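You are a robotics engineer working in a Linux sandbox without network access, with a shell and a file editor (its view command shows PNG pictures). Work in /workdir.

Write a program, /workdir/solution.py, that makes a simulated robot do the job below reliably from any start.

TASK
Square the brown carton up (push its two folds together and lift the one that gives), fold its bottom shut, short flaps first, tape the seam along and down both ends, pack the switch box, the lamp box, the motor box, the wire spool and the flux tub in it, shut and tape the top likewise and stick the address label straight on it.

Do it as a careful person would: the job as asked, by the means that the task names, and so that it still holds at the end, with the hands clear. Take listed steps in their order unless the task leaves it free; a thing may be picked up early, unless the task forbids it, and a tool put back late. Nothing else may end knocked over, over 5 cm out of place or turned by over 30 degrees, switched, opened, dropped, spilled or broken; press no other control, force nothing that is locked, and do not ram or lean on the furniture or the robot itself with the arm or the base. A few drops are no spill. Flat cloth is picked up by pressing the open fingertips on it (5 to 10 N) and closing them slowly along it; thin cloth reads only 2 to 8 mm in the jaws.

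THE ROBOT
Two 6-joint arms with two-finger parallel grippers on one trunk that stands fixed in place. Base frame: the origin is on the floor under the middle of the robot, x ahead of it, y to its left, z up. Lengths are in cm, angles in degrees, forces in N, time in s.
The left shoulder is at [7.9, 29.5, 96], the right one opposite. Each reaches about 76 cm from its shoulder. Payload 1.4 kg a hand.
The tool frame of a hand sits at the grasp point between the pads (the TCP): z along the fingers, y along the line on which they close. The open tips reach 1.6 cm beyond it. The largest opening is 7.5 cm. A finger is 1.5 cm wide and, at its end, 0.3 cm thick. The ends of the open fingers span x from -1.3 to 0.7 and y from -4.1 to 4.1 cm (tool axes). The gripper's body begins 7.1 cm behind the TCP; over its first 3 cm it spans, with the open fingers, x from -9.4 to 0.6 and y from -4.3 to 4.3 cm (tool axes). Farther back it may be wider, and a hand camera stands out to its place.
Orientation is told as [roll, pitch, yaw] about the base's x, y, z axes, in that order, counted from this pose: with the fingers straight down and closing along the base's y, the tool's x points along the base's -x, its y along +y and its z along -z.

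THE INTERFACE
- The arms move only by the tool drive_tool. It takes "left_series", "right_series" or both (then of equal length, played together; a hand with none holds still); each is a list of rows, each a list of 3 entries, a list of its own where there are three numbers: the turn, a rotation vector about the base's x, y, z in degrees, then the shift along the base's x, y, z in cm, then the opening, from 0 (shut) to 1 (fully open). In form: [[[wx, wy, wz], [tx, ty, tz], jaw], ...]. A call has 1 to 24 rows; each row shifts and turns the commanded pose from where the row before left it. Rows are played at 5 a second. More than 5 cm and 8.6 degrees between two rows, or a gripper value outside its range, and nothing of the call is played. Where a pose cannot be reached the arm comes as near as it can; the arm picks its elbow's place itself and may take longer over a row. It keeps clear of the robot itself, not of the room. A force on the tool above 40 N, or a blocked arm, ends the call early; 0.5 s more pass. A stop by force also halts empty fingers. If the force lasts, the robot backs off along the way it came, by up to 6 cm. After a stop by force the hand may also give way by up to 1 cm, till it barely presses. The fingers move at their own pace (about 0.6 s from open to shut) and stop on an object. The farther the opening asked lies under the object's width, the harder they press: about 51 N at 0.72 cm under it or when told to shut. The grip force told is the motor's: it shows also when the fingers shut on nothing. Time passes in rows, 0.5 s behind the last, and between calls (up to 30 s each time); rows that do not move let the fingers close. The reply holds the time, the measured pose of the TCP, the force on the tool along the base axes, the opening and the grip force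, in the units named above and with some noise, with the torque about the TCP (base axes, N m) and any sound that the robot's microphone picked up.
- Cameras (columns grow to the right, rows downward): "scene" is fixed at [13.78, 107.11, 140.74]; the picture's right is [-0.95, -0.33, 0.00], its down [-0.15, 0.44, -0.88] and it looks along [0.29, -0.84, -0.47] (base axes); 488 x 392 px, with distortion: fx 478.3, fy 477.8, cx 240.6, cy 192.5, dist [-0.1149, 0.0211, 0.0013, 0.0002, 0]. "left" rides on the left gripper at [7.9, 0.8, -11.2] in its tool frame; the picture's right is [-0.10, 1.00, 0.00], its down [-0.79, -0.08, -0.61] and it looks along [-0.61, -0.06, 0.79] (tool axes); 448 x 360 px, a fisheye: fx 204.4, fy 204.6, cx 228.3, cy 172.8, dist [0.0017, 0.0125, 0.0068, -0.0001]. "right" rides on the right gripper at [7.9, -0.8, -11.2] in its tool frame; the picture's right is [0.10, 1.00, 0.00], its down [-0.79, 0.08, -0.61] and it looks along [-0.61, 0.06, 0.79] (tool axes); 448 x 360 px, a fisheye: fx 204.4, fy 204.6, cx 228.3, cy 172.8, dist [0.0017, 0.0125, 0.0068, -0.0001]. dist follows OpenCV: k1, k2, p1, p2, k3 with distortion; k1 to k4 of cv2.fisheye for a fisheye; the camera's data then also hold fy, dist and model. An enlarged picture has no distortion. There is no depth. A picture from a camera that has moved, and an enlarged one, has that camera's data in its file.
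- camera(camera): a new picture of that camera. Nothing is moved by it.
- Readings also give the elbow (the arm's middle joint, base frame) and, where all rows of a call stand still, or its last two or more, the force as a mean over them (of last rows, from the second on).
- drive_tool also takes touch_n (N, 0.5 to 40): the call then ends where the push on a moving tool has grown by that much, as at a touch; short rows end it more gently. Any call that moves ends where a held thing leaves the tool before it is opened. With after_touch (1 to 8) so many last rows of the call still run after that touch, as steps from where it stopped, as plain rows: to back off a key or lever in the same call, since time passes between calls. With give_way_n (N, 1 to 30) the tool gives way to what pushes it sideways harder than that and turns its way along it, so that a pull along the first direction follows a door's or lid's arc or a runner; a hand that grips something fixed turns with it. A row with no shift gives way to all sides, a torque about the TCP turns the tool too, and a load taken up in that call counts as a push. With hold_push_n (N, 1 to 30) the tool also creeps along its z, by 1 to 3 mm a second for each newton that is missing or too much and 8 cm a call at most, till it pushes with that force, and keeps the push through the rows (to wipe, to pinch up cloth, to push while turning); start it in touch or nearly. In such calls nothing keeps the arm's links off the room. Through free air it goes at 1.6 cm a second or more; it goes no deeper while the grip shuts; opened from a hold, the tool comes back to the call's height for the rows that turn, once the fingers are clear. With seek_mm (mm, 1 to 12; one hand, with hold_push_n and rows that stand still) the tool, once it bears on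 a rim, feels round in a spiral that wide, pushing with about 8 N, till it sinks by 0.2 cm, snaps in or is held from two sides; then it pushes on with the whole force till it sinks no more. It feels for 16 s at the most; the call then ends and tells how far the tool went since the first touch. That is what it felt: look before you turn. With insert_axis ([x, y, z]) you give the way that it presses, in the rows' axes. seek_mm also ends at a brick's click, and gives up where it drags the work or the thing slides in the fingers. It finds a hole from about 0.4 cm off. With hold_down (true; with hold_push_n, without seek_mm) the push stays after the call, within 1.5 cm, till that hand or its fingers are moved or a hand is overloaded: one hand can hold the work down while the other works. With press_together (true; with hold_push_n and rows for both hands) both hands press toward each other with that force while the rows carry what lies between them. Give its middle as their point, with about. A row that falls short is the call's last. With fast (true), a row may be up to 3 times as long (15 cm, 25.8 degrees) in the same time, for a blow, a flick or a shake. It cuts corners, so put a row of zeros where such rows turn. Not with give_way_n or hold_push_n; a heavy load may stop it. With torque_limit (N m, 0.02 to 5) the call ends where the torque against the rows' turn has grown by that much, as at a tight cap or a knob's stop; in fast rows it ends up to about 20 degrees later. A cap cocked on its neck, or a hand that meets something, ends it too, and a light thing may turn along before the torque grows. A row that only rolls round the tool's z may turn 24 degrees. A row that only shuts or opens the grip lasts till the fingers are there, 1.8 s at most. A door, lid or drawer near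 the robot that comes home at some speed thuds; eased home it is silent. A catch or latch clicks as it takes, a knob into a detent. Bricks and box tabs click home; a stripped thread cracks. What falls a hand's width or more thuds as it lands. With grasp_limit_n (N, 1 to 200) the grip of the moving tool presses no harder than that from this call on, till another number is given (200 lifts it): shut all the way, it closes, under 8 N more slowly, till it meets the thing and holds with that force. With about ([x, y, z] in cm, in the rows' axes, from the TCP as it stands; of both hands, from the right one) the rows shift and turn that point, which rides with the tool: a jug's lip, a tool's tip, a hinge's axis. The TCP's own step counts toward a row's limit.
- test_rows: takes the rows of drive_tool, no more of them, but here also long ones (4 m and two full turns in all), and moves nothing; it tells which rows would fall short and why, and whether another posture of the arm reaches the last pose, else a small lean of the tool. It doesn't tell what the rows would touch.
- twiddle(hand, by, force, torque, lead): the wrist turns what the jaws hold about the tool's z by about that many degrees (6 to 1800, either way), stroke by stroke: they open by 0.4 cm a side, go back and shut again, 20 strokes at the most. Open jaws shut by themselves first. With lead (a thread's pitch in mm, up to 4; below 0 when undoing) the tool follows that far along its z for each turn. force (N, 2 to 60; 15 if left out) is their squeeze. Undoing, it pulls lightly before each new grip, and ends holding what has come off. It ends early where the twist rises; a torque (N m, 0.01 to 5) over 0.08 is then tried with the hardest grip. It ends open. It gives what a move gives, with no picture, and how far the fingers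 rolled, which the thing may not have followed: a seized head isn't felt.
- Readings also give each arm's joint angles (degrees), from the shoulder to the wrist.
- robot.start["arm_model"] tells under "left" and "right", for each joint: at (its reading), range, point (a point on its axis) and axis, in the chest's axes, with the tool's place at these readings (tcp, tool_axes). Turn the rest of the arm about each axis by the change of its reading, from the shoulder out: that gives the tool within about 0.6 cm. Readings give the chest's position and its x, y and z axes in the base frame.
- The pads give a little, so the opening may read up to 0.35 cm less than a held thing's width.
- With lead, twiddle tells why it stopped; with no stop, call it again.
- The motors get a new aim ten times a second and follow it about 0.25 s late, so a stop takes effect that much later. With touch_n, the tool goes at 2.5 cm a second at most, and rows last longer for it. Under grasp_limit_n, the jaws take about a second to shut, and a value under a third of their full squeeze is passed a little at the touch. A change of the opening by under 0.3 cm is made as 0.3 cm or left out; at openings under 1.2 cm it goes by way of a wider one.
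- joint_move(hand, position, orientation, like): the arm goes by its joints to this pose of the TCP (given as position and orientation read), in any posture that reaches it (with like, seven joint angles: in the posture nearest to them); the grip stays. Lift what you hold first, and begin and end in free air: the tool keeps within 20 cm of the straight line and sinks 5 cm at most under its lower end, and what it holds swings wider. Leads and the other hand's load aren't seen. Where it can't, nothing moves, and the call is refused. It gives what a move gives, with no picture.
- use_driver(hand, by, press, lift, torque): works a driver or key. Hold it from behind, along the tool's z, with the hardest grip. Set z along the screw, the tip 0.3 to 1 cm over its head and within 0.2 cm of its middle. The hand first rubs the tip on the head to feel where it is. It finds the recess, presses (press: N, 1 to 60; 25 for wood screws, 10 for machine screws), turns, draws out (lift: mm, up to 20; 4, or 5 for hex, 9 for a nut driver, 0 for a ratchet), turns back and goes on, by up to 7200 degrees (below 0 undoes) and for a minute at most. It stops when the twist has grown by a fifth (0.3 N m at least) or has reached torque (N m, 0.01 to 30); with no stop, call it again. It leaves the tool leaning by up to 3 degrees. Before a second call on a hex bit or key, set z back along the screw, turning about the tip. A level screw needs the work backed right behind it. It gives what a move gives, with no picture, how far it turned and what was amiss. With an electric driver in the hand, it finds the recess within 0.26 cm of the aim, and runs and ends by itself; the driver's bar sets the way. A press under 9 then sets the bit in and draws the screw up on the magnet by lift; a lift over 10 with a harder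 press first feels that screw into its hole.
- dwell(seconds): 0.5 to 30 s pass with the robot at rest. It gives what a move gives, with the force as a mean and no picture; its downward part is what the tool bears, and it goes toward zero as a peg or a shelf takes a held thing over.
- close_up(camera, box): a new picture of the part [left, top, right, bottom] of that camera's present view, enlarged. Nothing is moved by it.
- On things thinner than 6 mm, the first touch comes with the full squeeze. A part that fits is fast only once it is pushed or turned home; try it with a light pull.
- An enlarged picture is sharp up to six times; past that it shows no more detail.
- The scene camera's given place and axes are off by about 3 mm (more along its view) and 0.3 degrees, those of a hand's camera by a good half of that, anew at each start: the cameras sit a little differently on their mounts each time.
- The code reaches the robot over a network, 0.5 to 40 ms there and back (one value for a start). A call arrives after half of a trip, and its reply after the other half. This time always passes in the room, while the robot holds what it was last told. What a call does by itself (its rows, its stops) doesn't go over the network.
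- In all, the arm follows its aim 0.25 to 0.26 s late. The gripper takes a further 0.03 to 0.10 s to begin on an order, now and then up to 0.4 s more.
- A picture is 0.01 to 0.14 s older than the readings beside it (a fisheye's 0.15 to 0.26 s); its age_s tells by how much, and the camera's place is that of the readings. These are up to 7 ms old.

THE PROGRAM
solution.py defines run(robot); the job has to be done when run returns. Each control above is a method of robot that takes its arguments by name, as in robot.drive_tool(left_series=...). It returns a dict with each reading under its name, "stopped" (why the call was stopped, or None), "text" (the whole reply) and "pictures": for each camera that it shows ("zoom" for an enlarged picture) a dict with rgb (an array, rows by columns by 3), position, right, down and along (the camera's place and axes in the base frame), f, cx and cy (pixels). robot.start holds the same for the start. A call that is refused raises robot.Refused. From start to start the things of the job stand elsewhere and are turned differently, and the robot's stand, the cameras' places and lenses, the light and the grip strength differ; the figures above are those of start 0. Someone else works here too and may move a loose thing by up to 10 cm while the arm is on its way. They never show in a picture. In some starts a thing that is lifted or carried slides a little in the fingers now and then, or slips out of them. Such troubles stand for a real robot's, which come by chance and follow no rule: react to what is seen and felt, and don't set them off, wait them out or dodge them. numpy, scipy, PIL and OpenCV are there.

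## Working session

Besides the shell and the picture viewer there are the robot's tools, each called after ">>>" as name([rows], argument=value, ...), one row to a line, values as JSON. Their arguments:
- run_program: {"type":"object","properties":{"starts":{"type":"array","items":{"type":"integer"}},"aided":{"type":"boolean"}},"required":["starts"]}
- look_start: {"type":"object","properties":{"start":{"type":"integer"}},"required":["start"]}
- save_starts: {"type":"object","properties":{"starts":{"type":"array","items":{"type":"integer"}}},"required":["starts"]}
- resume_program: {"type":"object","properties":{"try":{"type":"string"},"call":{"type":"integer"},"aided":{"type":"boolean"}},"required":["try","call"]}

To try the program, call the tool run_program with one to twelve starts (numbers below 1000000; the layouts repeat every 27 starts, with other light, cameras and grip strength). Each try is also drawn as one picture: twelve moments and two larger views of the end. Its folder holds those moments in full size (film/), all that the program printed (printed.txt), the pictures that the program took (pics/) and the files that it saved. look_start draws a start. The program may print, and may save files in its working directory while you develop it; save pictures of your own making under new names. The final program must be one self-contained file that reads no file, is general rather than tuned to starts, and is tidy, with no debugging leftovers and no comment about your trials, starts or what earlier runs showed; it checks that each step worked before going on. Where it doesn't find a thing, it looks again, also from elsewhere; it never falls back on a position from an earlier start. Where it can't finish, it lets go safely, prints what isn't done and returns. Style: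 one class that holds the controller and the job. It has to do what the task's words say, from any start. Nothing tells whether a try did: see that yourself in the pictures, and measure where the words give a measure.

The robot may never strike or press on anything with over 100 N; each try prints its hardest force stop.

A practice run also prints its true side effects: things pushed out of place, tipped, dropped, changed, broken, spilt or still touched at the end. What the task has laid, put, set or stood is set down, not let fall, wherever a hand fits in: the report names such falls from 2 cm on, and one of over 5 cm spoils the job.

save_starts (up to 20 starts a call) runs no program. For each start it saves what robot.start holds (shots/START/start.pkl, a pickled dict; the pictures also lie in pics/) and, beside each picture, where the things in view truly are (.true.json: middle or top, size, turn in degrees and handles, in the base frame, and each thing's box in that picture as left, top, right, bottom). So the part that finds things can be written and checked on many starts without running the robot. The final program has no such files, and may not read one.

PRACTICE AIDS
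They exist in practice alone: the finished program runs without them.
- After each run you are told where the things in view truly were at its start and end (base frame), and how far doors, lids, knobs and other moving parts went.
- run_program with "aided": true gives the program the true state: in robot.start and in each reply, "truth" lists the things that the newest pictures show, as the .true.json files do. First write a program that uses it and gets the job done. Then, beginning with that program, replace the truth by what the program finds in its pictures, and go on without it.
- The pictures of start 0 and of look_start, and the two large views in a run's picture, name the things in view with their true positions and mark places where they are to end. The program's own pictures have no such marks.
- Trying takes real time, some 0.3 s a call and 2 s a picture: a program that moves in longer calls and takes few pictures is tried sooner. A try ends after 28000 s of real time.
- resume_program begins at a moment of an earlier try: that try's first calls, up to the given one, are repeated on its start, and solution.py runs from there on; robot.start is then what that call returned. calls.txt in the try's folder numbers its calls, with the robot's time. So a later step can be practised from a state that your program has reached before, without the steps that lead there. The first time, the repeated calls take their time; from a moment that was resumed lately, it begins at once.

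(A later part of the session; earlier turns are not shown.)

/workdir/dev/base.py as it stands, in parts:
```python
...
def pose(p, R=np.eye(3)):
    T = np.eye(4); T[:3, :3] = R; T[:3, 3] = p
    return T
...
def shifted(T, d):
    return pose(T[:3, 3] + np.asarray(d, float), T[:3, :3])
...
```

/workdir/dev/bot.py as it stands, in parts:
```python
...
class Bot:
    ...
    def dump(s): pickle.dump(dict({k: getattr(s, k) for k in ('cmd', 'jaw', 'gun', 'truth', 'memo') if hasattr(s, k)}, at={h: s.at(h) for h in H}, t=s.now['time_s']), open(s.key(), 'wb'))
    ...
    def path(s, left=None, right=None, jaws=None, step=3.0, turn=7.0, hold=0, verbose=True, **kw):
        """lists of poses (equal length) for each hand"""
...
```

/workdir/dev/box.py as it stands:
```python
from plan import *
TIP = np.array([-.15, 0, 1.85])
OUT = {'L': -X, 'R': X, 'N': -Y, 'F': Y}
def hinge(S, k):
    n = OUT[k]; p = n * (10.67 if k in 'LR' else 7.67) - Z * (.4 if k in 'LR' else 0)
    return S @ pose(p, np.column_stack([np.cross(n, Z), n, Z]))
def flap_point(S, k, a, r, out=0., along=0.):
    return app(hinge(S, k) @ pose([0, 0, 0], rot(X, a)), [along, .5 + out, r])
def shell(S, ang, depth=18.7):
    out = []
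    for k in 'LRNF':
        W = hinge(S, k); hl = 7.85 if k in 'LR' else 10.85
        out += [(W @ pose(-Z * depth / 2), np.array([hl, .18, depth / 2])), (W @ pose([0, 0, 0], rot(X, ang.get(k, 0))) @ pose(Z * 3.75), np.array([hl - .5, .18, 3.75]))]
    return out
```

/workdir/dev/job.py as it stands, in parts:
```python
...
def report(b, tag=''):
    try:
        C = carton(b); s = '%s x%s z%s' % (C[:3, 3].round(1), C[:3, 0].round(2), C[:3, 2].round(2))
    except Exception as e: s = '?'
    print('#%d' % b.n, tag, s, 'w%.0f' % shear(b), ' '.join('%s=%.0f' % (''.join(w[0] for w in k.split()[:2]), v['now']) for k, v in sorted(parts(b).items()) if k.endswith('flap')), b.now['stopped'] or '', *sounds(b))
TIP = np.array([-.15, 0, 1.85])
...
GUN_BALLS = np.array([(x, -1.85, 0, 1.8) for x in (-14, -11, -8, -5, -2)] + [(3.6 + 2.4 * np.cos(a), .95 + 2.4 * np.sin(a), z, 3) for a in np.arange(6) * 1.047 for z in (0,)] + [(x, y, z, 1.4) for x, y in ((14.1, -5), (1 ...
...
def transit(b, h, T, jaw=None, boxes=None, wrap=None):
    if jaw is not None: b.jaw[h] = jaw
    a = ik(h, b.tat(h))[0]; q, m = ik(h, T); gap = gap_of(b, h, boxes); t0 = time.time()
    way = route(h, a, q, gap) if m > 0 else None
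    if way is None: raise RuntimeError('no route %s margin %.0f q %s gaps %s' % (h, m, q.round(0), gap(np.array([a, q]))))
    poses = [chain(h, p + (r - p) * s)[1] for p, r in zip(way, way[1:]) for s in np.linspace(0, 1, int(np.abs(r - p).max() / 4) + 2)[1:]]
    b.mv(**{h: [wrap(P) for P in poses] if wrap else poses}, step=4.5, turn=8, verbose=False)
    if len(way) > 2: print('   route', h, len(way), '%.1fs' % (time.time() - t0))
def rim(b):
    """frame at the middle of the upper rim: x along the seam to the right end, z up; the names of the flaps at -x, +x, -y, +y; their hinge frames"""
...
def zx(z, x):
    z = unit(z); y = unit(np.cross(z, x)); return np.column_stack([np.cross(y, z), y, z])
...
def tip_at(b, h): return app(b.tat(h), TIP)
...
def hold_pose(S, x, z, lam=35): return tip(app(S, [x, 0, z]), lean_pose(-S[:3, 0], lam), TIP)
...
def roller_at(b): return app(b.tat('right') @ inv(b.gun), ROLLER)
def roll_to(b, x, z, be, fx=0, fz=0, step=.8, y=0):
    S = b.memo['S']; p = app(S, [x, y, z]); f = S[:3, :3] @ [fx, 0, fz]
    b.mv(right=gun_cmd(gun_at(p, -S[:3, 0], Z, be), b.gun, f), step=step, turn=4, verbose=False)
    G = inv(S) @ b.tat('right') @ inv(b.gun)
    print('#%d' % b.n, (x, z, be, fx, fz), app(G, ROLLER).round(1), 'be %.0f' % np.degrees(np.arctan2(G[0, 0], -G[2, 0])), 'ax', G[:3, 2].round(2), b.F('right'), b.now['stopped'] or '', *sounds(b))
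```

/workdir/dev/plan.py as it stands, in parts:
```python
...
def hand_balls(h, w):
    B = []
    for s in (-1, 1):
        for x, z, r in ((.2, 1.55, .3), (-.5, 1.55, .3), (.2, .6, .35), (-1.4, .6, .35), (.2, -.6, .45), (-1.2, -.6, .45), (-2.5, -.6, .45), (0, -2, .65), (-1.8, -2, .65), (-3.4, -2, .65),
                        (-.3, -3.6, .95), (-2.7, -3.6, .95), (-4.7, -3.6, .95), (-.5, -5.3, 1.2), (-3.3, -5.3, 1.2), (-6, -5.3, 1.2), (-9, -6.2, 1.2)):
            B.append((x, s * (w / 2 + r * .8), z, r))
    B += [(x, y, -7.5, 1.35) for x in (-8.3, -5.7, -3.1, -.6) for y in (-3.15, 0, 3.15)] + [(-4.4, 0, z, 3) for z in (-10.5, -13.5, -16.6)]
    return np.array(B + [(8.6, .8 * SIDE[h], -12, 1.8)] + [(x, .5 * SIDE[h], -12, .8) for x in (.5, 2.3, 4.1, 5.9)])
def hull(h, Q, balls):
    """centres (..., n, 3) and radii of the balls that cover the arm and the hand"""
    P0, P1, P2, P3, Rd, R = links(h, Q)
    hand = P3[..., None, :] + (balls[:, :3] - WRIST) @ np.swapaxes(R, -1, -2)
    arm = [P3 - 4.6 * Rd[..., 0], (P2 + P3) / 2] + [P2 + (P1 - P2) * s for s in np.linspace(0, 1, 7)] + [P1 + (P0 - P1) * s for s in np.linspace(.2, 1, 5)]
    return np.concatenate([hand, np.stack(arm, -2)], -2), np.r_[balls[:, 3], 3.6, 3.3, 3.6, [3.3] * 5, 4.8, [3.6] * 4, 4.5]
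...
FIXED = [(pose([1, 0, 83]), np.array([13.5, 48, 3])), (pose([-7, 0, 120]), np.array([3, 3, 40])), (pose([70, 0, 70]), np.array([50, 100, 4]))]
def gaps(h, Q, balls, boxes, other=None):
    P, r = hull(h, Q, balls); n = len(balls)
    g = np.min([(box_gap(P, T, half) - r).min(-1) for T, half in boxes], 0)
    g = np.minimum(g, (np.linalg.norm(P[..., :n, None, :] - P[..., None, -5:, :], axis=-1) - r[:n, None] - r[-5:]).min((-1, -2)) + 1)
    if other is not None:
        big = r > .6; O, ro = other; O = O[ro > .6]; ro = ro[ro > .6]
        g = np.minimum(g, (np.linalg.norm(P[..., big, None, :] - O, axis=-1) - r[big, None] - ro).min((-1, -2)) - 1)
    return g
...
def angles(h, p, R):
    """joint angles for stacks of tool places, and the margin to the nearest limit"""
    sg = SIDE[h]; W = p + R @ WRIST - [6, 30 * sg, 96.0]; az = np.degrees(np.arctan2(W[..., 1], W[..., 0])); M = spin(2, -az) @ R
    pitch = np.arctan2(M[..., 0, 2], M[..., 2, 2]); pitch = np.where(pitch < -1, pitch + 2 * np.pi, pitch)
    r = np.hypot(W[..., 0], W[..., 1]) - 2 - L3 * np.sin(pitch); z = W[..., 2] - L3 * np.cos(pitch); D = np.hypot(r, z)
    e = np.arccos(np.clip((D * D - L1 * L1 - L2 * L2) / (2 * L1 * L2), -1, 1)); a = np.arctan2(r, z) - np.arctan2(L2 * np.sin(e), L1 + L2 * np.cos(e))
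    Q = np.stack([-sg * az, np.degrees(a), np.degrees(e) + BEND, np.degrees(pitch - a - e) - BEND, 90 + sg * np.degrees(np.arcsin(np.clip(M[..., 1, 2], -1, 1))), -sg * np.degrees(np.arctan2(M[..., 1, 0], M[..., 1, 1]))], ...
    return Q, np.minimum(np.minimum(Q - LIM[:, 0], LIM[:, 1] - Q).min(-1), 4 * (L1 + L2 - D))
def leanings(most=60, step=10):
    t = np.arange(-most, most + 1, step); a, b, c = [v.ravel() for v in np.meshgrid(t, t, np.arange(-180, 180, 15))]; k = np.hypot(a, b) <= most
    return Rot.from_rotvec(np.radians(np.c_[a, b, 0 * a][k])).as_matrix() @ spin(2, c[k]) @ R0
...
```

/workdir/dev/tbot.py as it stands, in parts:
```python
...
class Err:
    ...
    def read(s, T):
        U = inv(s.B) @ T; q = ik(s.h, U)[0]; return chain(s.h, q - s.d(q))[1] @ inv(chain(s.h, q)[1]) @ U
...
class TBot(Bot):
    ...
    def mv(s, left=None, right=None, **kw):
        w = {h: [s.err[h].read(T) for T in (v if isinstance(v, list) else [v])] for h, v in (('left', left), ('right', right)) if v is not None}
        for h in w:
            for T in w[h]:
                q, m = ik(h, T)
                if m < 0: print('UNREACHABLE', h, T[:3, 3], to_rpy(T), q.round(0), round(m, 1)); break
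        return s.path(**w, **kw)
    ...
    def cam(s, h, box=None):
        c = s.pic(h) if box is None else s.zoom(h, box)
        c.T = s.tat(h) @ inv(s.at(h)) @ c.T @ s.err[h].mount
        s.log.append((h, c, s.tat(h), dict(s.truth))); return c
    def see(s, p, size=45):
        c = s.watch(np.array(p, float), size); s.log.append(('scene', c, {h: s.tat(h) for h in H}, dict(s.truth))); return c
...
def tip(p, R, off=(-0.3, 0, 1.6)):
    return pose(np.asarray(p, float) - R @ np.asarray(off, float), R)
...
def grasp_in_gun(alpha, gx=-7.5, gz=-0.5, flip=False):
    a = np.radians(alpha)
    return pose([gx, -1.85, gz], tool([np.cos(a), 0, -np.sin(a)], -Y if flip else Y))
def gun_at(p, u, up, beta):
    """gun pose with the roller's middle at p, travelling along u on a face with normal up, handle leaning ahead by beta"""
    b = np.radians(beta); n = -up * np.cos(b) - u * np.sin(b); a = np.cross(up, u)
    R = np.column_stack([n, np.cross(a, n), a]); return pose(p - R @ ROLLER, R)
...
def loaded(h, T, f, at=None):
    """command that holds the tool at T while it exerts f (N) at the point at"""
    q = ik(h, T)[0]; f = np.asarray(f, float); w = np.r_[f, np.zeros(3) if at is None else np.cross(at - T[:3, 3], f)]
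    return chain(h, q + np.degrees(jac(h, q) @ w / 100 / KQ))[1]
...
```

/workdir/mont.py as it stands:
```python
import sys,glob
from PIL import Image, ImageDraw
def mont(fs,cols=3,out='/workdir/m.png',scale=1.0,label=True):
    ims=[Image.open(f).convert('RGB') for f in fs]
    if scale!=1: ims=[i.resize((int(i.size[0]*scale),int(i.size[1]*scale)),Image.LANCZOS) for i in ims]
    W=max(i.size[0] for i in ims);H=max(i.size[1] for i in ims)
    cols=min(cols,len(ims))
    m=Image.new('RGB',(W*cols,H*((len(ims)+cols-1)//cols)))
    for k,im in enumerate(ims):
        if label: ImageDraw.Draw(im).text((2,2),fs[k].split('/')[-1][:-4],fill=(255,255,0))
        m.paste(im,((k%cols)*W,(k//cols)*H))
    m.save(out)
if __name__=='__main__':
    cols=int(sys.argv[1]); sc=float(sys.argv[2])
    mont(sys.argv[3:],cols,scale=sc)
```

```bash
cd /workdir; head -3 runs/046_start1/printed.txt | cut -c1-900; cat > t9.py <<'E'
import sys; sys.path.insert(0,'/workdir/dev')
from job import *
g=grasp_in_gun(85,-6,flip=True)
RB=np.vstack([hand_balls('right',2.2), np.c_[app(inv(g),GUN_BALLS[:,:3]),GUN_BALLS[:,3]]])
LB=hand_balls('left',0)
Rs=leanings(60,15)
for rimz in (92.7,85.5):
  for yaw in (-30,-45,-60):
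    for c in ((42,-4),(42,2),(42,8),(46,-4),(46,2),(46,8),(50,2)):
      S=pose([c[0],c[1],rimz],rot(Z,yaw)); u=-S[:3,0]
      W=[(app(S,[x,0,z]),be) for x,z,be in ((-6,1.3,20),(-9,1.3,35),(-11.5,1,45),(-12,-2,52),(-12,-5,52),(-12,-5,30))]
      QM=[ik('right',gun_at(p,u,Z,be)@g) for p,be in W]; mr=min(m for q,m in QM)
      ms=min(ik('right',gun_at(app(S,[x,0,z]),u,Z,be)@g)[1] for x,z,be in ((14,-5,-20),(12,1.4,-20),(0,1.4,-15)))
      O=[hull('right',q,RB) for q,m in QM]; O=(np.vstack([o[0] for o in O]),np.concatenate([o[1] for o in O]))
      best=None
      for hp in ((0,4.5),(4,4.5),(4,0)):
        p=app(S,[hp[0],hp[1],.2]); Q,m=angles('left',p-Rs@TIP,Rs); k=np.flatnonzero(m>6)
        if not len(k): continue
        gp=gaps('left',Q[k],LB,FIXED,O)+1
        top=(hull('left',Q[k],LB)[0][...,2]-hull('left',Q[k],LB)[1]).min(-1)-rimz
        s=np.minimum(gp,8)+np.minimum(m[k],20)/10+np.minimum(top,0)*10; i=s.argmax()
        if best is None or s[i]>best[0]: best=(s[i],hp,gp[i],m[k][i],(S[:3,:3].T@Rs[k][i])[:,2].round(2),(S[:3,:3].T@Rs[k][i])[:,0].round(2))
      print(rimz,yaw,c,'right %.0f %.0f'%(ms,mr),'hold',best[1],'gap %.1f m %.0f'%best[2:4],best[4],best[5])
E
python3 t9.py
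```

```text
#2  [45.6  2.8 87.1] x[ 0.85 -0.53  0.  ] z[-0. -0. -1.] w90 bb=51 bt=1 fb=51 ft=1 lb=88 rb=91 
{'name': 'blue tape gun', 'centre': [52.4, -27.1, 76.9], 'size': [30.7, 12.5, 5.8], 'yaw': 14.0, 'tilt': 0, 'foot_top_z': [74.0, 79.8], 'handles': [[43.8, -31.1, 76.9]]} None
   settled right [-0.07 -0.06  0.01]
92.7 -30 (42, -4) right 24 30 hold (4, 4.5) gap 6.5 m 26 [ 0.43 -0.75 -0.5 ] [-0.9  -0.37 -0.22]
92.7 -30 (42, 2) right 23 40 hold (4, 4.5) gap 4.9 m 30 [ 0.43 -0.75 -0.5 ] [-0.77 -0.6   0.22]
92.7 -30 (42, 8) right 20 44 hold (4, 4.5) gap 1.2 m 27 [ 0.43 -0.75 -0.5 ] [-0.77 -0.6   0.22]
92.7 -30 (46, -4) right 10 31 hold (4, 4.5) gap 6.5 m 11 [ 0.43 -0.75 -0.5 ] [-0.9  -0.37 -0.22]
92.7 -30 (46, 2) right 9 40 hold (0, 4.5) gap 4.4 m 28 [ 0.43 -0.75 -0.5 ] [-0.77 -0.6   0.22]
92.7 -30 (46, 8) right 6 44 hold (0, 4.5) gap 0.7 m 51 [ 0.73 -0.36 -0.59] [-0.69 -0.4  -0.61]
92.7 -30 (50, 2) right -5 40 hold (0, 4.5) gap 4.2 m 12 [ 0.43 -0.75 -0.5 ] [-0.77 -0.6   0.22]
92.7 -45 (42, -4) right 37 43 hold (0, 4.5) gap 1.4 m 33 [ 0.61 -0.61 -0.5 ] [-0.59 -0.77  0.22]
92.7 -45 (42, 2) right 45 44 hold (0, 4.5) gap -0.8 m 28 [ 0.61 -0.61 -0.5 ] [ 0.05  0.66 -0.75]
92.7 -45 (42, 8) right 46 39 hold (0, 4.5) gap -2.1 m 53 [ 0.79 -0.16 -0.59] [-0.56 -0.56 -0.61]
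92.7 -45 (46, -4) right 36 42 hold (0, 4.5) gap 0.3 m 24 [ 0.61 -0.61 -0.5 ] [-0.59 -0.77  0.22]
92.7 -45 (46, 2) right 35 48 hold (0, 4.5) gap -1.8 m 25 [ 0.61 -0.61 -0.5 ] [ 0.05  0.66 -0.75]
92.7 -45 (46, 8) right 32 37 hold (0, 4.5) gap -2.4 m 52 [ 0.79 -0.16 -0.59] [-0.56 -0.56 -0.61]
92.7 -45 (50, 2) right 21 48 hold (0, 4.5) gap -2.6 m 46 [ 0.79 -0.16 -0.59] [-0.08 -0.98  0.16]
92.7 -60 (42, -4) right 50 33 hold (0, 4.5) gap -2.5 m 39 [ 0.55 -0.03 -0.83] [ 0.21 -0.96  0.17]
92.7 -60 (42, 2) right 53 31 hold (0, 4.5) gap -2.7 m 30 [ 0.75 -0.43 -0.5 ] [-0.13  0.65 -0.75]
92.7 -60 (42, 8) right 55 8 hold (4, 4.5) gap -2.4 m 7 [-0.17  0.65 -0.74] [-0.82  0.32  0.48]
92.7 -60 (46, -4) right 50 38 hold (0, 4.5) gap -3.2 m 28 [ 0.55 -0.03 -0.83] [ 0.41 -0.86  0.3 ]
92.7 -60 (46, 2) right 57 28 hold (0, 4.5) gap -2.9 m 45 [ 0.46  0.3  -0.83] [ 0.3  -0.94 -0.17]
92.7 -60 (46, 8) right 57 6 hold (0, 4.5) gap -3.9 m 39 [ 0.65  0.17 -0.74] [ 0.43 -0.88  0.17]
92.7 -60 (50, 2) right 47 24 hold (0, 4.5) gap -3.2 m 32 [ 0.46  0.3  -0.83] [ 0.3  -0.94 -0.17]
85.5 -30 (42, -4) right 26 16 hold (4, 4.5) gap 6.1 m 33 [ 0.43 -0.75 -0.5 ] [-0.87 -0.5   0.  ]
85.5 -30 (42, 2) right 33 22 hold (0, 4.5) gap 4.0 m 41 [ 0.35 -0.61 -0.71] [-0.87 -0.5   0.  ]
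85.5 -30 (42, 8) right 32 29 hold (0, 4.5) gap 0.3 m 46 [ 0.55 -0.49 -0.68] [-0.69 -0.72 -0.04]
85.5 -30 (46, -4) right 22 16 hold (4, 4.5) gap 6.1 m 17 [ 0.43 -0.75 -0.5 ] [-0.87 -0.5   0.  ]
85.5 -30 (46, 2) right 21 22 hold (0, 4.5) gap 3.9 m 26 [ 0.35 -0.61 -0.71] [-0.87 -0.5   0.  ]
85.5 -30 (46, 8) right 17 29 hold (0, 4.5) gap 1.3 m 46 [ 0.55 -0.49 -0.68] [-0.79 -0.57 -0.23]
85.5 -30 (50, 2) right 5 23 hold (0, 4.5) gap 4.0 m 16 [ 0.43 -0.75 -0.5 ] [-0.87 -0.5   0.  ]
85.5 -45 (42, -4) right 37 26 hold (0, 4.5) gap 2.3 m 33 [ 0.61 -0.61 -0.5 ] [-0.71 -0.71  0.  ]
85.5 -45 (42, 2) right 45 33 hold (0, 4.5) gap -1.2 m 21 [ 0.18 -0.18 -0.97] [ 0.48 -0.84  0.25]
85.5 -45 (42, 8) right 46 42 hold (0, 4.5) gap -1.9 m 40 [ 0.36  0.   -0.93] [ 0.24 -0.97  0.09]
85.5 -45 (46, -4) right 37 26 hold (0, 4.5) gap 1.1 m 28 [ 0.61 -0.61 -0.5 ] [-0.71 -0.71  0.  ]
85.5 -45 (46, 2) right 45 34 hold (0, 4.5) gap -0.3 m 10 [ 0.35 -0.35 -0.87] [ 0.61 -0.61  0.5 ]
85.5 -45 (46, 8) right 45 43 hold (0, 4.5) gap -1.8 m 42 [ 0.36  0.   -0.93] [ 0.24 -0.97  0.09]
85.5 -45 (50, 2) right 33 34 hold (0, 4.5) gap -0.3 m 31 [ 0.66 -0.33 -0.68] [-0.71 -0.58 -0.41]
85.5 -60 (42, -4) right 39 33 hold (0, 4.5) gap -2.1 m 25 [ 0.35  0.09 -0.93] [-0.45 -0.85 -0.26]
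85.5 -60 (42, 2) right 38 32 hold (0, 4.5) gap -2.0 m 32 [ 0.35  0.09 -0.93] [ 0.48 -0.87  0.09]
85.5 -60 (42, 8) right 38 14 hold (0, 4.5) gap -4.1 m 30 [ 0.46  0.3  -0.83] [-0.51  0.86  0.03]
85.5 -60 (46, -4) right 42 38 hold (0, 4.5) gap -2.6 m 18 [ 0.35  0.09 -0.93] [ 0.02 -1.   -0.09]
85.5 -60 (46, 2) right 41 35 hold (0, 4.5) gap -2.6 m 19 [ 0.35  0.09 -0.93] [ 0.67 -0.72  0.18]
85.5 -60 (46, 8) right 41 12 hold (0, 4.5) gap -3.3 m 39 [ 0.46  0.3  -0.83] [ 0.51 -0.86 -0.03]
85.5 -60 (50, 2) right 45 31 hold (0, 4.5) gap -3.4 m 24 [ 0.55 -0.03 -0.83] [-0.01 -1.    0.03]
```

```bash
cd /workdir; cat > solution.py <<'E'
import sys; sys.path.insert(0,'/workdir/dev')
from job import *
def run(robot):
    b=TBot(robot,1); S=b.memo['S']; b.see(S[:3,3]+Z*3,35)
    def rel(): print('     rel', app(inv(rim(b)[0]), roller_at(b)).round(1))
    roll_to(b,1,1.3,-20,0,-7,y=.4)
    T=hold_pose(S,-8,0); b.mv(left=[T,shifted(T,Z*3)],step=1,verbose=False); report(b,'left up')
    b.memo['S']=S=rim(b)[0]
    R2=S[:3,:3]@zx([.43,-.75,-.5],[-.77,-.6,.22]); P=lambda y,z: tip(app(S,[1,y,z]),R2,TIP)
    transit(b,'left',P(14,6),jaw=0); report(b,'left aside')
    for x,be in ((-2,-5),(-5,15),(-8,30)): roll_to(b,x,1.3,be,0,-7,y=0)
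    b.mv(left=P(4.5,2),verbose=False); b.mv(left=loaded('left',P(4.5,.1),-Z*14,app(S,[1,4.5,0])),step=1,verbose=False); report(b,'hold2'); print(app(inv(S),tip_at(b,'left')),b.F('left'))
    b.see(S[:3,3]+Z*3,45)
    b.memo['S']=S=rim(b)[0]
    for x,z,be,fx,fz in ((-10.5,1.3,45,0,-6),(-11.7,.9,50,2,-4),(-12.1,0,52,4,-1),(-12.1,-1.5,52,5,0),(-12.1,-3.5,52,5,0),(-12.1,-5.3,52,5,0)):
        roll_to(b,x,z,be,fx,fz,step=.6); report(b); rel()
    b.see(S[:3,3]+Z*0,45); b.dump()
E
```

```text
(no output)
```

>>> resume_program(try="052_start1", call=181, aided=true)

```text
start 1: the program crashed; ended at 263 s after 4 calls; force stops 0; side effects: parcel goods was pushed out of place; parcel gun is still touched; picture: runs/056_start1/film.png
truly, at the start (base frame, cm): brown carton middle [52.3, 15.6, 74.2], turned -91.0 degrees; switch box middle [48.6, 40.3, 75.6], turned -82.0 degrees; brown carton inside top [47.3, 15.6, 81.8], turned -91.0 degrees; lamp box middle [56.7, 44.7, 75.7], turned 7.0 degrees; motor box middle [56.8, 37.1, 76.1], turned 2.0 degrees; wire spool middle [40.8, 43.7, 75.8], turned 95.0 degrees; flux tub middle [41.6, 35.7, 76.3], turned -85.0 degrees; address label middle [60.3, -36.1, 81.5], turned -87.0 degrees; brown carton back bottom flap middle [42.8, 0.7, 75.1], turned to 0.0 degrees (shut 90.0, open 0.0); brown carton front bottom flap middle [42.9, 15.7, 74.2], turned to 0.0 degrees (shut 90.0, open 0.0); brown carton left bottom flap middle [43.3, 18.7, 74.8], turned to 0.0 degrees (shut 90.0, open 0.0); brown carton back wall middle [52.1, 0.6, 75.1], turned to 178.0 degrees (shut 90.0, open 0.0); brown carton left wall middle [52.3, 18.6, 74.8], turned to 2.0 degrees (shut 90.0, open 0.0); order tray middle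 [49.1, 40.3, 74.6], turned -85.0 degrees; blue tape gun middle [51.7, -18.1, 76.9], turned 11.0 degrees; brown carton back top flap middle [61.5, 0.5, 75.1], turned to 0.0 degrees (shut 90.0, open 0.0)
truly, at the end (base frame, cm): brown carton middle [41.6, -3.6, 87.1], turned -32.0 degrees; switch box middle [48.7, 51.7, 75.6], turned -81.0 degrees; brown carton inside top [45.6, 3.0, 92.1], turned -32.0 degrees; lamp box middle [56.6, 58.8, 75.7], turned 5.0 degrees; motor box middle [56.1, 54.8, 76.1], turned 3.0 degrees; wire spool middle [40.9, 54.9, 75.8], turned 96.0 degrees; flux tub middle [41.7, 47.5, 76.3], turned -73.0 degrees; address label middle [60.3, -36.1, 81.5], turned -87.0 degrees; brown carton left bottom flap middle [39.8, 6.5, 92.3], turned to 91.0 degrees (shut 90.0, open 0.0); blue tape gun middle [54.3, -2.7, 105.5], turned 148.0 degrees; brown carton left wall middle [36.6, 8.5, 87.1], turned to 89.4 degrees (shut 90.0, open 0.0); brown carton front bottom flap middle [43.6, -0.3, 92.7], turned to 90.4 degrees (shut 90.0, open 0.0); brown carton back bottom flap middle [47.7, 6.2, 92.7], turned to 90.4 degrees (shut 90.0, open 0.0); brown carton back wall middle [49.7, 9.4, 87.1], turned to 90.6 degrees (shut 90.0, open 0.0); brown carton left top flap middle [36.6, 8.5, 78.2], turned to 0.0 degrees (shut 90.0, open 0.0); brown carton right wall middle [54.8, -2.7, 87.1], turned to 89.4 degrees (shut 90.0, open 0.0)
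truly, parts that move: brown carton back bottom flap turns from 90 (shut) to 0 (open) degrees: 0 at the start, 0 to 90.4 on the way, 90.4 at the end; brown carton front bottom flap turns from 90 (shut) to 0 (open) degrees: 0 at the start, 0 to 90.4 on the way, 90.4 at the end; brown carton left bottom flap turns from 90 (shut) to 0 (open) degrees: 0 at the start, 0 to 91 on the way, 91 at the end; brown carton back wall turns from 90 (shut) to 0 (open) degrees: 178 at the start, 90.6 to 178 on the way, 90.6 at the end; brown carton left wall turns from 90 (shut) to 0 (open) degrees: 2 at the start, 2 to 89.4 on the way, 89.4 at the end; brown carton back top flap turns from 90 (shut) to 0 (open) degrees: 0 at the start, 0 to 0 on the way, 0 at the end; brown carton left top flap turns from 90 (shut) to 0 (open) degrees: 0 at the start, 0 to 0 on the way, 0 at the end; brown carton front top flap turns from 90 (shut) to 0 (open) degrees: 0.5 at the start, 0.5 to 0.5 on the way, 0.5 at the end
#3 (1, 1.3, -20, 0, -7) [0.8 0.  1.2] be -21 ax [ 0.01 -1.    0.  ] [-4.  -0.9  1.9] 
#4 left up [45.7  2.9 87.1] x[ 0.85 -0.52 -0.  ] z[-0.  0. -1.] w89 bb=90 fb=90 lb=91 lt=0 
Traceback (most recent call last):
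  File "solution.py", line 10, in run
    transit(b,'left',P(14,6),jaw=0); report(b,'left aside')
    ~~~~~~~^^^^^^^^^^^^^^^^^^^^^^^^
  File "/workdir/dev/job.py", line 114, in transit
    if way is None: raise RuntimeError('no route %s margin %.0f q %s gaps %s' % (h, m, q.round(0), gap(np.array([a, q]))))
                    ^^^^^^^^^^^^^^^^^^^^^^^^^^^^^^^^^^^^^^^^^^^^^^^^^^^^^^^^^^^^^^^^^^^^^^^^^^^^^^^^^^^^^^^^^^^^^^^^^^^^^^
RuntimeError: no route left margin -12 q [ -1.  70.  14. 100.  30.  10.] gaps [2.33 5.5 ]
```

```bash
cd /workdir; python3 mont.py 2 1.5 $(ls runs/056_start1/pics/*zoom*.png | tail -2)
```

```text
(no output)
```

View /workdir/m.png

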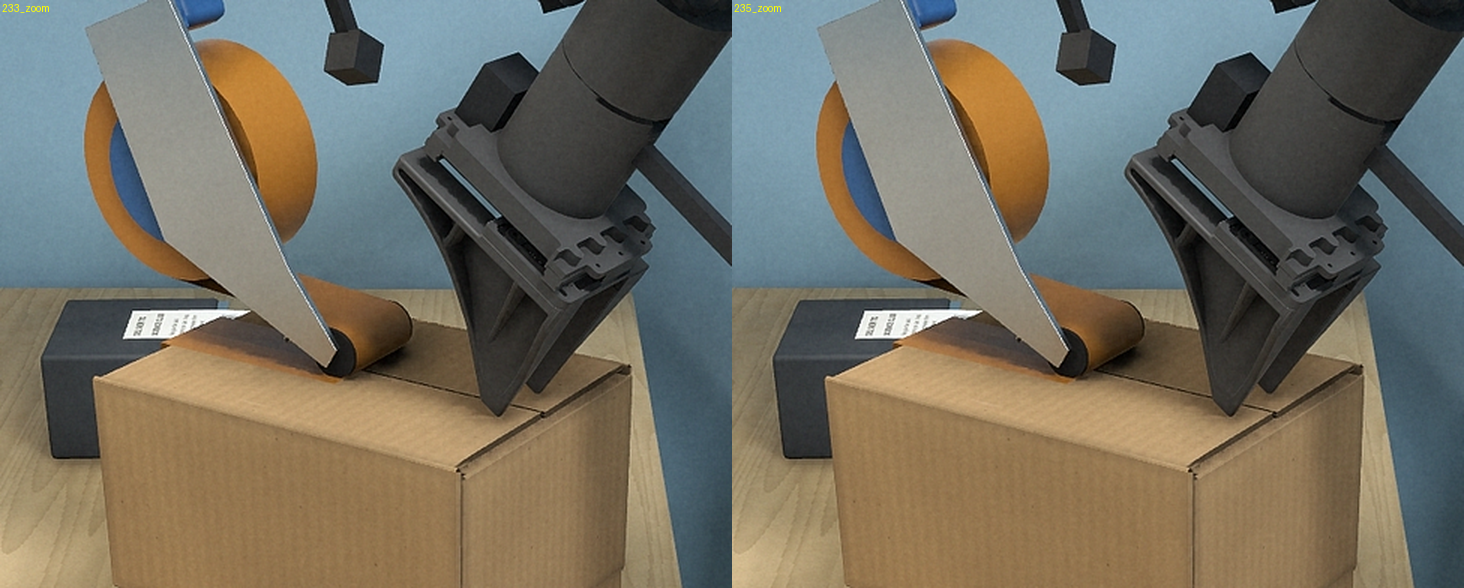

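```bash
cd /workdir; python3 - <<'E'
s=open('solution.py').read()
s=s.replace("app(S,[1,y,z]),R2","app(S,[-1,y,z]),R2").replace("transit(b,'left',P(14,6),jaw=0); report(b,'left aside')","transit(b,'left',P(6.5,3),jaw=0); report(b,'left aside')")
s=s.replace("    for x,be in ((-2,-5),(-5,15),(-8,30)): roll_to(b,x,1.3,be,0,-7,y=0)\n","")
s=s.replace("b.mv(left=P(4.5,2),verbose=False); b.mv(left=loaded('left',P(4.5,.1),-Z*14,app(S,[1,4.5,0]))","b.mv(left=loaded('left',P(5.7,.1),-Z*14,app(S,[-1,5.7,0]))")
s=s.replace("    for x,z,be,fx,fz in ((-10.5","    for x,be in ((-2,-5),(-5,15),(-8,30)): roll_to(b,x,1.3,be,0,-7,y=0)\n    for x,z,be,fx,fz in ((-10.5")
open('solution.py','w').write(s)
E
```

```text
(no output)
```

>>> resume_program(try="052_start1", call=181, aided=true)

```text
start 1: the program ran to its end; ended at 288 s after 17 calls; force stops 0; side effects: parcel goods was pushed out of place; parcel back bottom is still touched; parcel gun is still touched; picture: runs/057_start1/film.png
truly, at the start (base frame, cm): brown carton middle [52.3, 15.6, 74.2], turned -91.0 degrees; switch box middle [48.6, 40.3, 75.6], turned -82.0 degrees; brown carton inside top [47.3, 15.6, 81.8], turned -91.0 degrees; lamp box middle [56.7, 44.7, 75.7], turned 7.0 degrees; motor box middle [56.8, 37.1, 76.1], turned 2.0 degrees; wire spool middle [40.8, 43.7, 75.8], turned 95.0 degrees; flux tub middle [41.6, 35.7, 76.3], turned -85.0 degrees; address label middle [60.3, -36.1, 81.5], turned -87.0 degrees; brown carton back bottom flap middle [42.8, 0.7, 75.1], turned to 0.0 degrees (shut 90.0, open 0.0); brown carton front bottom flap middle [42.9, 15.7, 74.2], turned to 0.0 degrees (shut 90.0, open 0.0); brown carton left bottom flap middle [43.3, 18.7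, 74.8], turned to 0.0 degrees (shut 90.0, open 0.0); brown carton back wall middle [52.1, 0.6, 75.1], turned to 178.0 degrees (shut 90.0, open 0.0); brown carton left wall middle [52.3, 18.6, 74.8], turned to 2.0 degrees (shut 90.0, open 0.0); order tray middle [49.1, 40.3, 74.6], turned -85.0 degrees; blue tape gun middle [51.7, -18.1, 76.9], turned 11.0 degrees; brown carton back top flap middle [61.5, 0.5, 75.1], turned to 0.0 degrees (shut 90.0, open 0.0)
truly, at the end (base frame, cm): brown carton middle [41.4, -3.9, 87.1], turned -32.0 degrees; switch box middle [48.7, 51.7, 75.6], turned -81.0 degrees; brown carton inside top [45.4, 2.7, 92.1], turned -32.0 degrees; lamp box middle [56.6, 58.8, 75.7], turned 5.0 degrees; motor box middle [56.1, 54.8, 76.1], turned 3.0 degrees; wire spool middle [40.9, 54.9, 75.8], turned 96.0 degrees; flux tub middle [41.7, 47.5, 76.3], turned -73.0 degrees; address label middle [60.3, -36.1, 81.5], turned -87.0 degrees; brown carton back bottom flap middle [47.6, 5.9, 92.7], turned to 90.3 degrees (shut 90.0, open 0.0); brown carton back wall middle [49.6, 9.1, 87.1], turned to 90.6 degrees (shut 90.0, open 0.0); blue tape gun middle [30.5, 10.6, 105.4], turned -34.0 degrees; brown carton left bottom flap middle [39.6, 6.2, 92.2], turned to 91.0 degrees (shut 90.0, open 0.0); brown carton front bottom flap middle [43.4, -0.6, 92.7], turned to 90.4 degrees (shut 90.0, open 0.0); brown carton left wall middle [36.4, 8.2, 87.1], turned to 89.4 degrees (shut 90.0, open 0.0); brown carton back top flap middle [49.6, 9.2, 77.8], turned to -1.2 degrees (shut 90.0, open 0.0); brown carton left top flap middle [36.4, 8.2, 78.1], turned to 0.0 degrees (shut 90.0, open 0.0)
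truly, parts that move: brown carton back bottom flap turns from 90 (shut) to 0 (open) degrees: 0 at the start, 0 to 90.4 on the way, 90.3 at the end; brown carton front bottom flap turns from 90 (shut) to 0 (open) degrees: 0 at the start, 0 to 90.4 on the way, 90.4 at the end; brown carton left bottom flap turns from 90 (shut) to 0 (open) degrees: 0 at the start, 0 to 91 on the way, 91 at the end; brown carton back wall turns from 90 (shut) to 0 (open) degrees: 178 at the start, 90.6 to 178 on the way, 90.6 at the end; brown carton left wall turns from 90 (shut) to 0 (open) degrees: 2 at the start, 2 to 89.4 on the way, 89.4 at the end; brown carton back top flap turns from 90 (shut) to 0 (open) degrees: 0 at the start, -1.2 to 1.4 on the way, -1.2 at the end; brown carton left top flap turns from 90 (shut) to 0 (open) degrees: 0 at the start, 0 to 0 on the way, 0 at the end; brown carton front top flap turns from 90 (shut) to 0 (open) degrees: 0.5 at the start, 0.5 to 0.5 on the way, 0.5 at the end
#3 (1, 1.3, -20, 0, -7) [0.8 0.  1.2] be -21 ax [ 0.01 -1.    0.  ] [-4.  -0.9  1.9] 
#4 left up [45.7  2.9 87.1] x[ 0.85 -0.52 -0.  ] z[-0.  0. -1.] w89 bb=90 fb=90 lb=91 lt=0 
   route left 3 10.8s
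#5 left aside [45.7  2.9 87.1] x[ 0.85 -0.52 -0.  ] z[ 0.  0. -1.] w89 bb=90 bt=1 fb=90 lb=91 
#6 hold2 [45.5  2.7 87.1] x[ 0.85 -0.52  0.  ] z[ 0.  0. -1.] w89 bb=90 bt=-1 fb=90 lb=91 
[-1.44  6.41 -0.4 ] [ 1.3  4.3 13.1]
#8 (-2, 1.3, -5, 0, -7) [-1.   0.1  1.3] be -4 ax [-0.02 -1.   -0.01] [3.1 0.6 4. ]  heard: rip
#9 (-5, 1.3, 15, 0, -7) [-4.3 -0.1  1.4] be 16 ax [-0.01 -1.   -0.  ] [2.5 1.4 4. ]  heard: rip, rip
#10 (-8, 1.3, 30, 0, -7) [-7.4 -0.2  1.4] be 31 ax [-0.01 -1.    0.  ] [-0.9 -1.7  1.4]  heard: rip, rip
#11 (-10.5, 1.3, 45, 0, -6) [-10.1  -0.3   1.4] be 45 ax [-0.01 -1.   -0.  ] [ 1.  -2.1  1.7]  heard: rip
#11  [45.5  2.7 87.1] x[ 0.85 -0.52 -0.  ] z[ 0.  0. -1.] w89 bb=90 bt=-1 fb=90 lb=91 lt=0  heard: rip
     rel [-10.2  -0.2   1.4]
#12 (-11.7, 0.9, 50, 2, -4) [-10.2  -0.7   1.5] be 52 ax [-0.04 -1.   -0.  ] [ 1.3 -1.8 -1.6] 
#12  [45.5  2.7 87.1] x[ 0.85 -0.52 -0.  ] z[ 0.  0. -1.] w89 bb=90 bt=-1 fb=90 lb=91 lt=0 
     rel [-10.2  -0.6   1.5]
#13 (-12.1, 0, 52, 4, -1) [-8.7 -1.7  1.5] be 56 ax [-0.09 -1.    0.01] [ 1.4 -0.5 -0.9] 
#13  [45.5  2.7 87.1] x[ 0.85 -0.52 -0.  ] z[ 0.  0. -1.] w89 bb=90 bt=-1 fb=90 lb=91 lt=0 
     rel [-8.7 -1.6  1.5]
#14 (-12.1, -1.5, 52, 5, 0) [-7.7 -1.7  1.5] be 58 ax [-0.11 -0.99 -0.02] [-0.2  2.4  0.3] 
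#14  [45.5  2.7 87.1] x[ 0.85 -0.52 -0.  ] z[ 0.  0. -1.] w89 bb=90 bt=-1 fb=90 lb=91 lt=0 
     rel [-7.7 -1.6  1.5]
#15 (-12.1, -3.5, 52, 5, 0) [-7.3 -1.2  1.5] be 59 ax [-0.11 -0.99 -0.06] [0.1 0.2 2.4] 
#15  [45.5  2.6 87.1] x[ 0.85 -0.52 -0.  ] z[ 0.  0. -1.] w89 bb=90 bt=-1 fb=90 lb=91 lt=0 
     rel [-7.3 -1.1  1.5]
#16 (-12.1, -5.3, 52, 5, 0) [-6.9 -0.8  1.5] be 61 ax [-0.11 -0.99 -0.09] [-0.5  0.   3.5]  heard: rip
#16  [45.5  2.6 87.1] x[ 0.85 -0.52 -0.  ] z[ 0.  0. -1.] w89 bb=90 bt=-1 fb=90 lb=91 lt=0  heard: rip
     rel [-6.9 -0.7  1.4]
```

```bash
cd /workdir; python3 mont.py 2 1.5 $(ls runs/057_start1/pics/*zoom*.png | tail -2)
```

```text
(no output)
```

View /workdir/m.png

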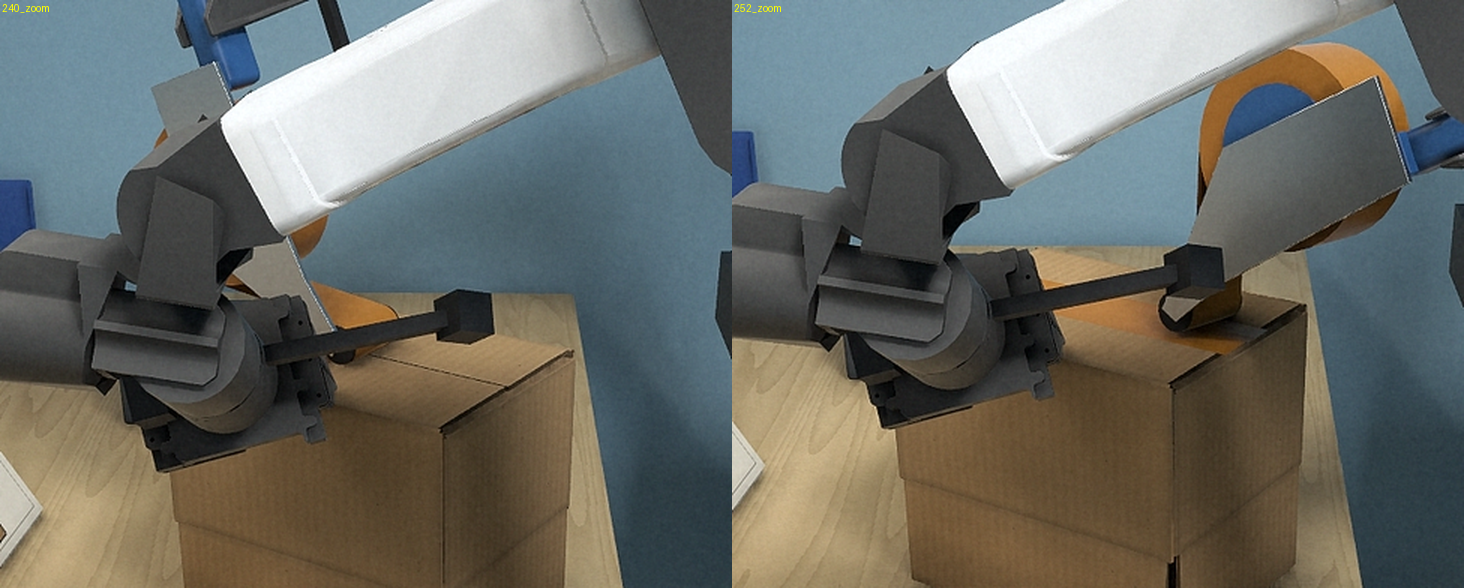

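```bash
cd /workdir; cat > solution.py <<'E'
import sys; sys.path.insert(0,'/workdir/dev')
from job import *
def run(robot):
    b=TBot(robot,1); S=b.memo['S']; b.cam('left')
    def rel(): print('     rel', app(inv(rim(b)[0]), roller_at(b)).round(1))
    for x,z,be,fx,fz in ((-11.2,1.3,48,0,-2),(-13,1.0,50,0,0),(-13,-1,52,0,0),(-12.1,-1,52,5,0),(-12.1,-3,52,5,0),(-12.1,-5.3,52,5,0)):
        roll_to(b,x,z,be,fx,fz,step=.8); report(b); rel()
    b.see(S[:3,3]+Z*0,45)
    for x,z,be,fx,fz in ((-12.1,-5.3,44,5,0),(-12.1,-5.3,36,5,0),(-12.1,-5.3,28,5,0),(-12.1,-5.3,20,5,0)):
        roll_to(b,x,z,be,fx,fz,step=.8); rel()
        if 'heard' in b.now['text'] and 'rip' not in b.now['text']: break
    b.see(S[:3,3]+Z*0,45)
    roll_to(b,-16,-5,be,0,0); b.see(S[:3,3]+Z*0,45); b.dump()
E
```

```text
(no output)
```

>>> resume_program(try="057_start1", call=192, aided=true)

```text
start 1: the program ran to its end; ended at 299 s after 16 calls; force stops 0; side effects: parcel goods was pushed out of place; parcel back bottom is still touched; parcel gun is still touched; picture: runs/058_start1/film.png
truly, at the start (base frame, cm): brown carton middle [52.3, 15.6, 74.2], turned -91.0 degrees; switch box middle [48.6, 40.3, 75.6], turned -82.0 degrees; brown carton inside top [47.3, 15.6, 81.8], turned -91.0 degrees; lamp box middle [56.7, 44.7, 75.7], turned 7.0 degrees; motor box middle [56.8, 37.1, 76.1], turned 2.0 degrees; wire spool middle [40.8, 43.7, 75.8], turned 95.0 degrees; flux tub middle [41.6, 35.7, 76.3], turned -85.0 degrees; address label middle [60.3, -36.1, 81.5], turned -87.0 degrees; brown carton back bottom flap middle [42.8, 0.7, 75.1], turned to 0.0 degrees (shut 90.0, open 0.0); brown carton front bottom flap middle [42.9, 15.7, 74.2],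 turned to 0.0 degrees (shut 90.0, open 0.0); brown carton left bottom flap middle [43.3, 18.7, 74.8], turned to 0.0 degrees (shut 90.0, open 0.0); brown carton back wall middle [52.1, 0.6, 75.1], turned to 178.0 degrees (shut 90.0, open 0.0); brown carton left wall middle [52.3, 18.6, 74.8], turned to 2.0 degrees (shut 90.0, open 0.0); order tray middle [49.1, 40.3, 74.6], turned -85.0 degrees; blue tape gun middle [51.7, -18.1, 76.9], turned 11.0 degrees; brown carton back top flap middle [61.5, 0.5, 75.1], turned to 0.0 degrees (shut 90.0, open 0.0)
truly, at the end (base frame, cm): switch box middle [48.7, 51.7, 75.6], turned -81.0 degrees; brown carton inside top [45.7, 2.4, 92.1], turned -31.0 degrees; lamp box middle [56.6, 58.8, 75.7], turned 5.0 degrees; motor box middle [56.1, 54.8, 76.1], turned 3.0 degrees; wire spool middle [40.9, 54.9, 75.8], turned 96.0 degrees; flux tub middle [41.7, 47.5, 76.3], turned -73.0 degrees; brown carton back bottom flap middle [47.7, 5.7, 92.7], turned to 90.2 degrees (shut 90.0, open 0.0); brown carton back wall middle [49.7, 9.0, 87.1], turned to 90.6 degrees (shut 90.0, open 0.0); blue tape gun middle [31.6, 10.8, 102.7], turned -30.0 degrees; brown carton left bottom flap middle [39.8, 5.9, 92.3], turned to 90.1 degrees (shut 90.0, open 0.0); brown carton front bottom flap middle [43.7, -0.9, 92.7], turned to 90.3 degrees (shut 90.0, open 0.0); brown carton left wall middle [36.5, 7.9, 87.1], turned to 89.4 degrees (shut 90.0, open 0.0); brown carton back top flap middle [49.7, 9.0, 77.8], turned to -1.1 degrees (shut 90.0, open 0.0); brown carton left top flap middle [36.5, 7.9, 78.1], turned to 0.0 degrees (shut 90.0, open 0.0); carton leaflet middle [83.6, 8.2, 87.3], turned -95.0 degrees
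truly, parts that move: brown carton back bottom flap turns from 90 (shut) to 0 (open) degrees: 0 at the start, 0 to 90.4 on the way, 90.2 at the end; brown carton front bottom flap turns from 90 (shut) to 0 (open) degrees: 0 at the start, 0 to 90.4 on the way, 90.3 at the end; brown carton left bottom flap turns from 90 (shut) to 0 (open) degrees: 0 at the start, 0 to 91 on the way, 90.1 at the end; brown carton back wall turns from 90 (shut) to 0 (open) degrees: 178 at the start, 90.6 to 178 on the way, 90.6 at the end; brown carton left wall turns from 90 (shut) to 0 (open) degrees: 2 at the start, 2 to 89.4 on the way, 89.4 at the end; brown carton back top flap turns from 90 (shut) to 0 (open) degrees: 0 at the start, -1.3 to 1.4 on the way, -1.1 at the end; brown carton left top flap turns from 90 (shut) to 0 (open) degrees: 0 at the start, 0 to 0 on the way, 0 at the end; brown carton front top flap turns from 90 (shut) to 0 (open) degrees: 0.5 at the start, 0.5 to 0.5 on the way, 0.5 at the end
STATE nearest 5 0.0474165738677473
#2 (-11.2, 1.3, 48, 0, -2) [-12.2  -0.4  -0.2] be 46 ax [ 0.01 -1.    0.02] [ 1.3  4.7 -2. ] 
#2  [45.5  2.7 87.1] x[ 0.85 -0.52 -0.  ] z[ 0.  0. -1.] w89 bb=90 bt=-1 fb=90 lb=91 lt=0 
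     rel [-12.2  -0.3  -0.2]
#3 (-13, 1.0, 50, 0, 0) [-13.2   0.2   1. ] be 49 ax [ 0.   -1.   -0.01] [-0.3 -0.7 -4.4] 
#3  [45.5  2.6 87.1] x[ 0.85 -0.52 -0.  ] z[ 0.  0. -1.] w89 bb=90 bt=-1 fb=90 lb=91 lt=0 
     rel [-13.2   0.2   1. ]
#4 (-13, -1, 52, 0, 0) [-13.3   0.2  -0.7] be 51 ax [ 0.   -1.   -0.01] [ 1.3 -0.7 -2.3] 
#4  [45.5  2.6 87.1] x[ 0.85 -0.52 -0.  ] z[ 0.  0. -1.] w89 bb=90 bt=-1 fb=90 lb=91 lt=0 
     rel [-13.3   0.2  -0.7]
#5 (-12.1, -1, 52, 5, 0) [-11.5  -0.3  -0.6] be 53 ax [-0.03 -1.   -0.01] [-4.5  6.3 -1.2]  heard: rip
#5  [45.5  2.6 87.1] x[ 0.86 -0.52 -0.  ] z[-0.  0. -1.] w89 bb=90 bt=-1 fb=90 lb=91 lt=0  heard: rip
     rel [-11.6  -0.1  -0.6]
#6 (-12.1, -3, 52, 5, 0) [-11.6  -0.2  -2.2] be 53 ax [-0.02 -1.   -0.02] [-3.7  2.1 -2.2]  heard: rip
#6  [45.5  2.6 87.1] x[ 0.86 -0.52 -0.  ] z[-0.  0. -1.] w89 bb=90 bt=-1 fb=90 lb=91 lt=0  heard: rip
     rel [-11.6  -0.   -2.2]
#7 (-12.1, -5.3, 52, 5, 0) [-11.6  -0.2  -4.6] be 53 ax [-0.02 -1.   -0.01] [-3.7  0.3 -1.7]  heard: rip
#7  [45.5  2.6 87.1] x[ 0.86 -0.52 -0.  ] z[-0.  0. -1.] w89 bb=90 bt=-1 fb=90 lb=91 lt=0  heard: rip
     rel [-11.7   0.   -4.6]
#10 (-12.1, -5.3, 44, 5, 0) [-11.5   0.1  -4.9] be 45 ax [-0.02 -1.   -0.02] [-3.5  4.  -4.3] 
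     rel [-11.6   0.3  -4.9]
#11 (-12.1, -5.3, 36, 5, 0) [-11.6   0.   -4.8] be 37 ax [-0.01 -1.   -0.01] [-5.5  1.  -4.4]  heard: snap
     rel [-11.8   0.2  -4.8]
#12 (-12.1, -5.3, 28, 5, 0) [-11.8   0.4  -4.7] be 29 ax [-0.01 -1.   -0.02] [-4.8  3.6 -4.8] 
     rel [-12.    0.6  -4.7]
#13 (-12.1, -5.3, 20, 5, 0) [-11.9   1.   -4. ] be 21 ax [-0.   -1.   -0.04] [-8.  -0.2 -4.3] 
     rel [-12.2   1.3  -4. ]
#15 (-16, -5, 20, 0, 0) [-16.    0.2  -4.6] be 20 ax [ 0.   -1.   -0.01] [-0.6 -2.9 -5.3]
```

```bash
cd /workdir; python3 mont.py 2 1.4 $(ls runs/058_start1/pics/*left*.png | tail -1) $(ls runs/058_start1/pics/*zoom*.png | tail -3)
```

```text
(no output)
```

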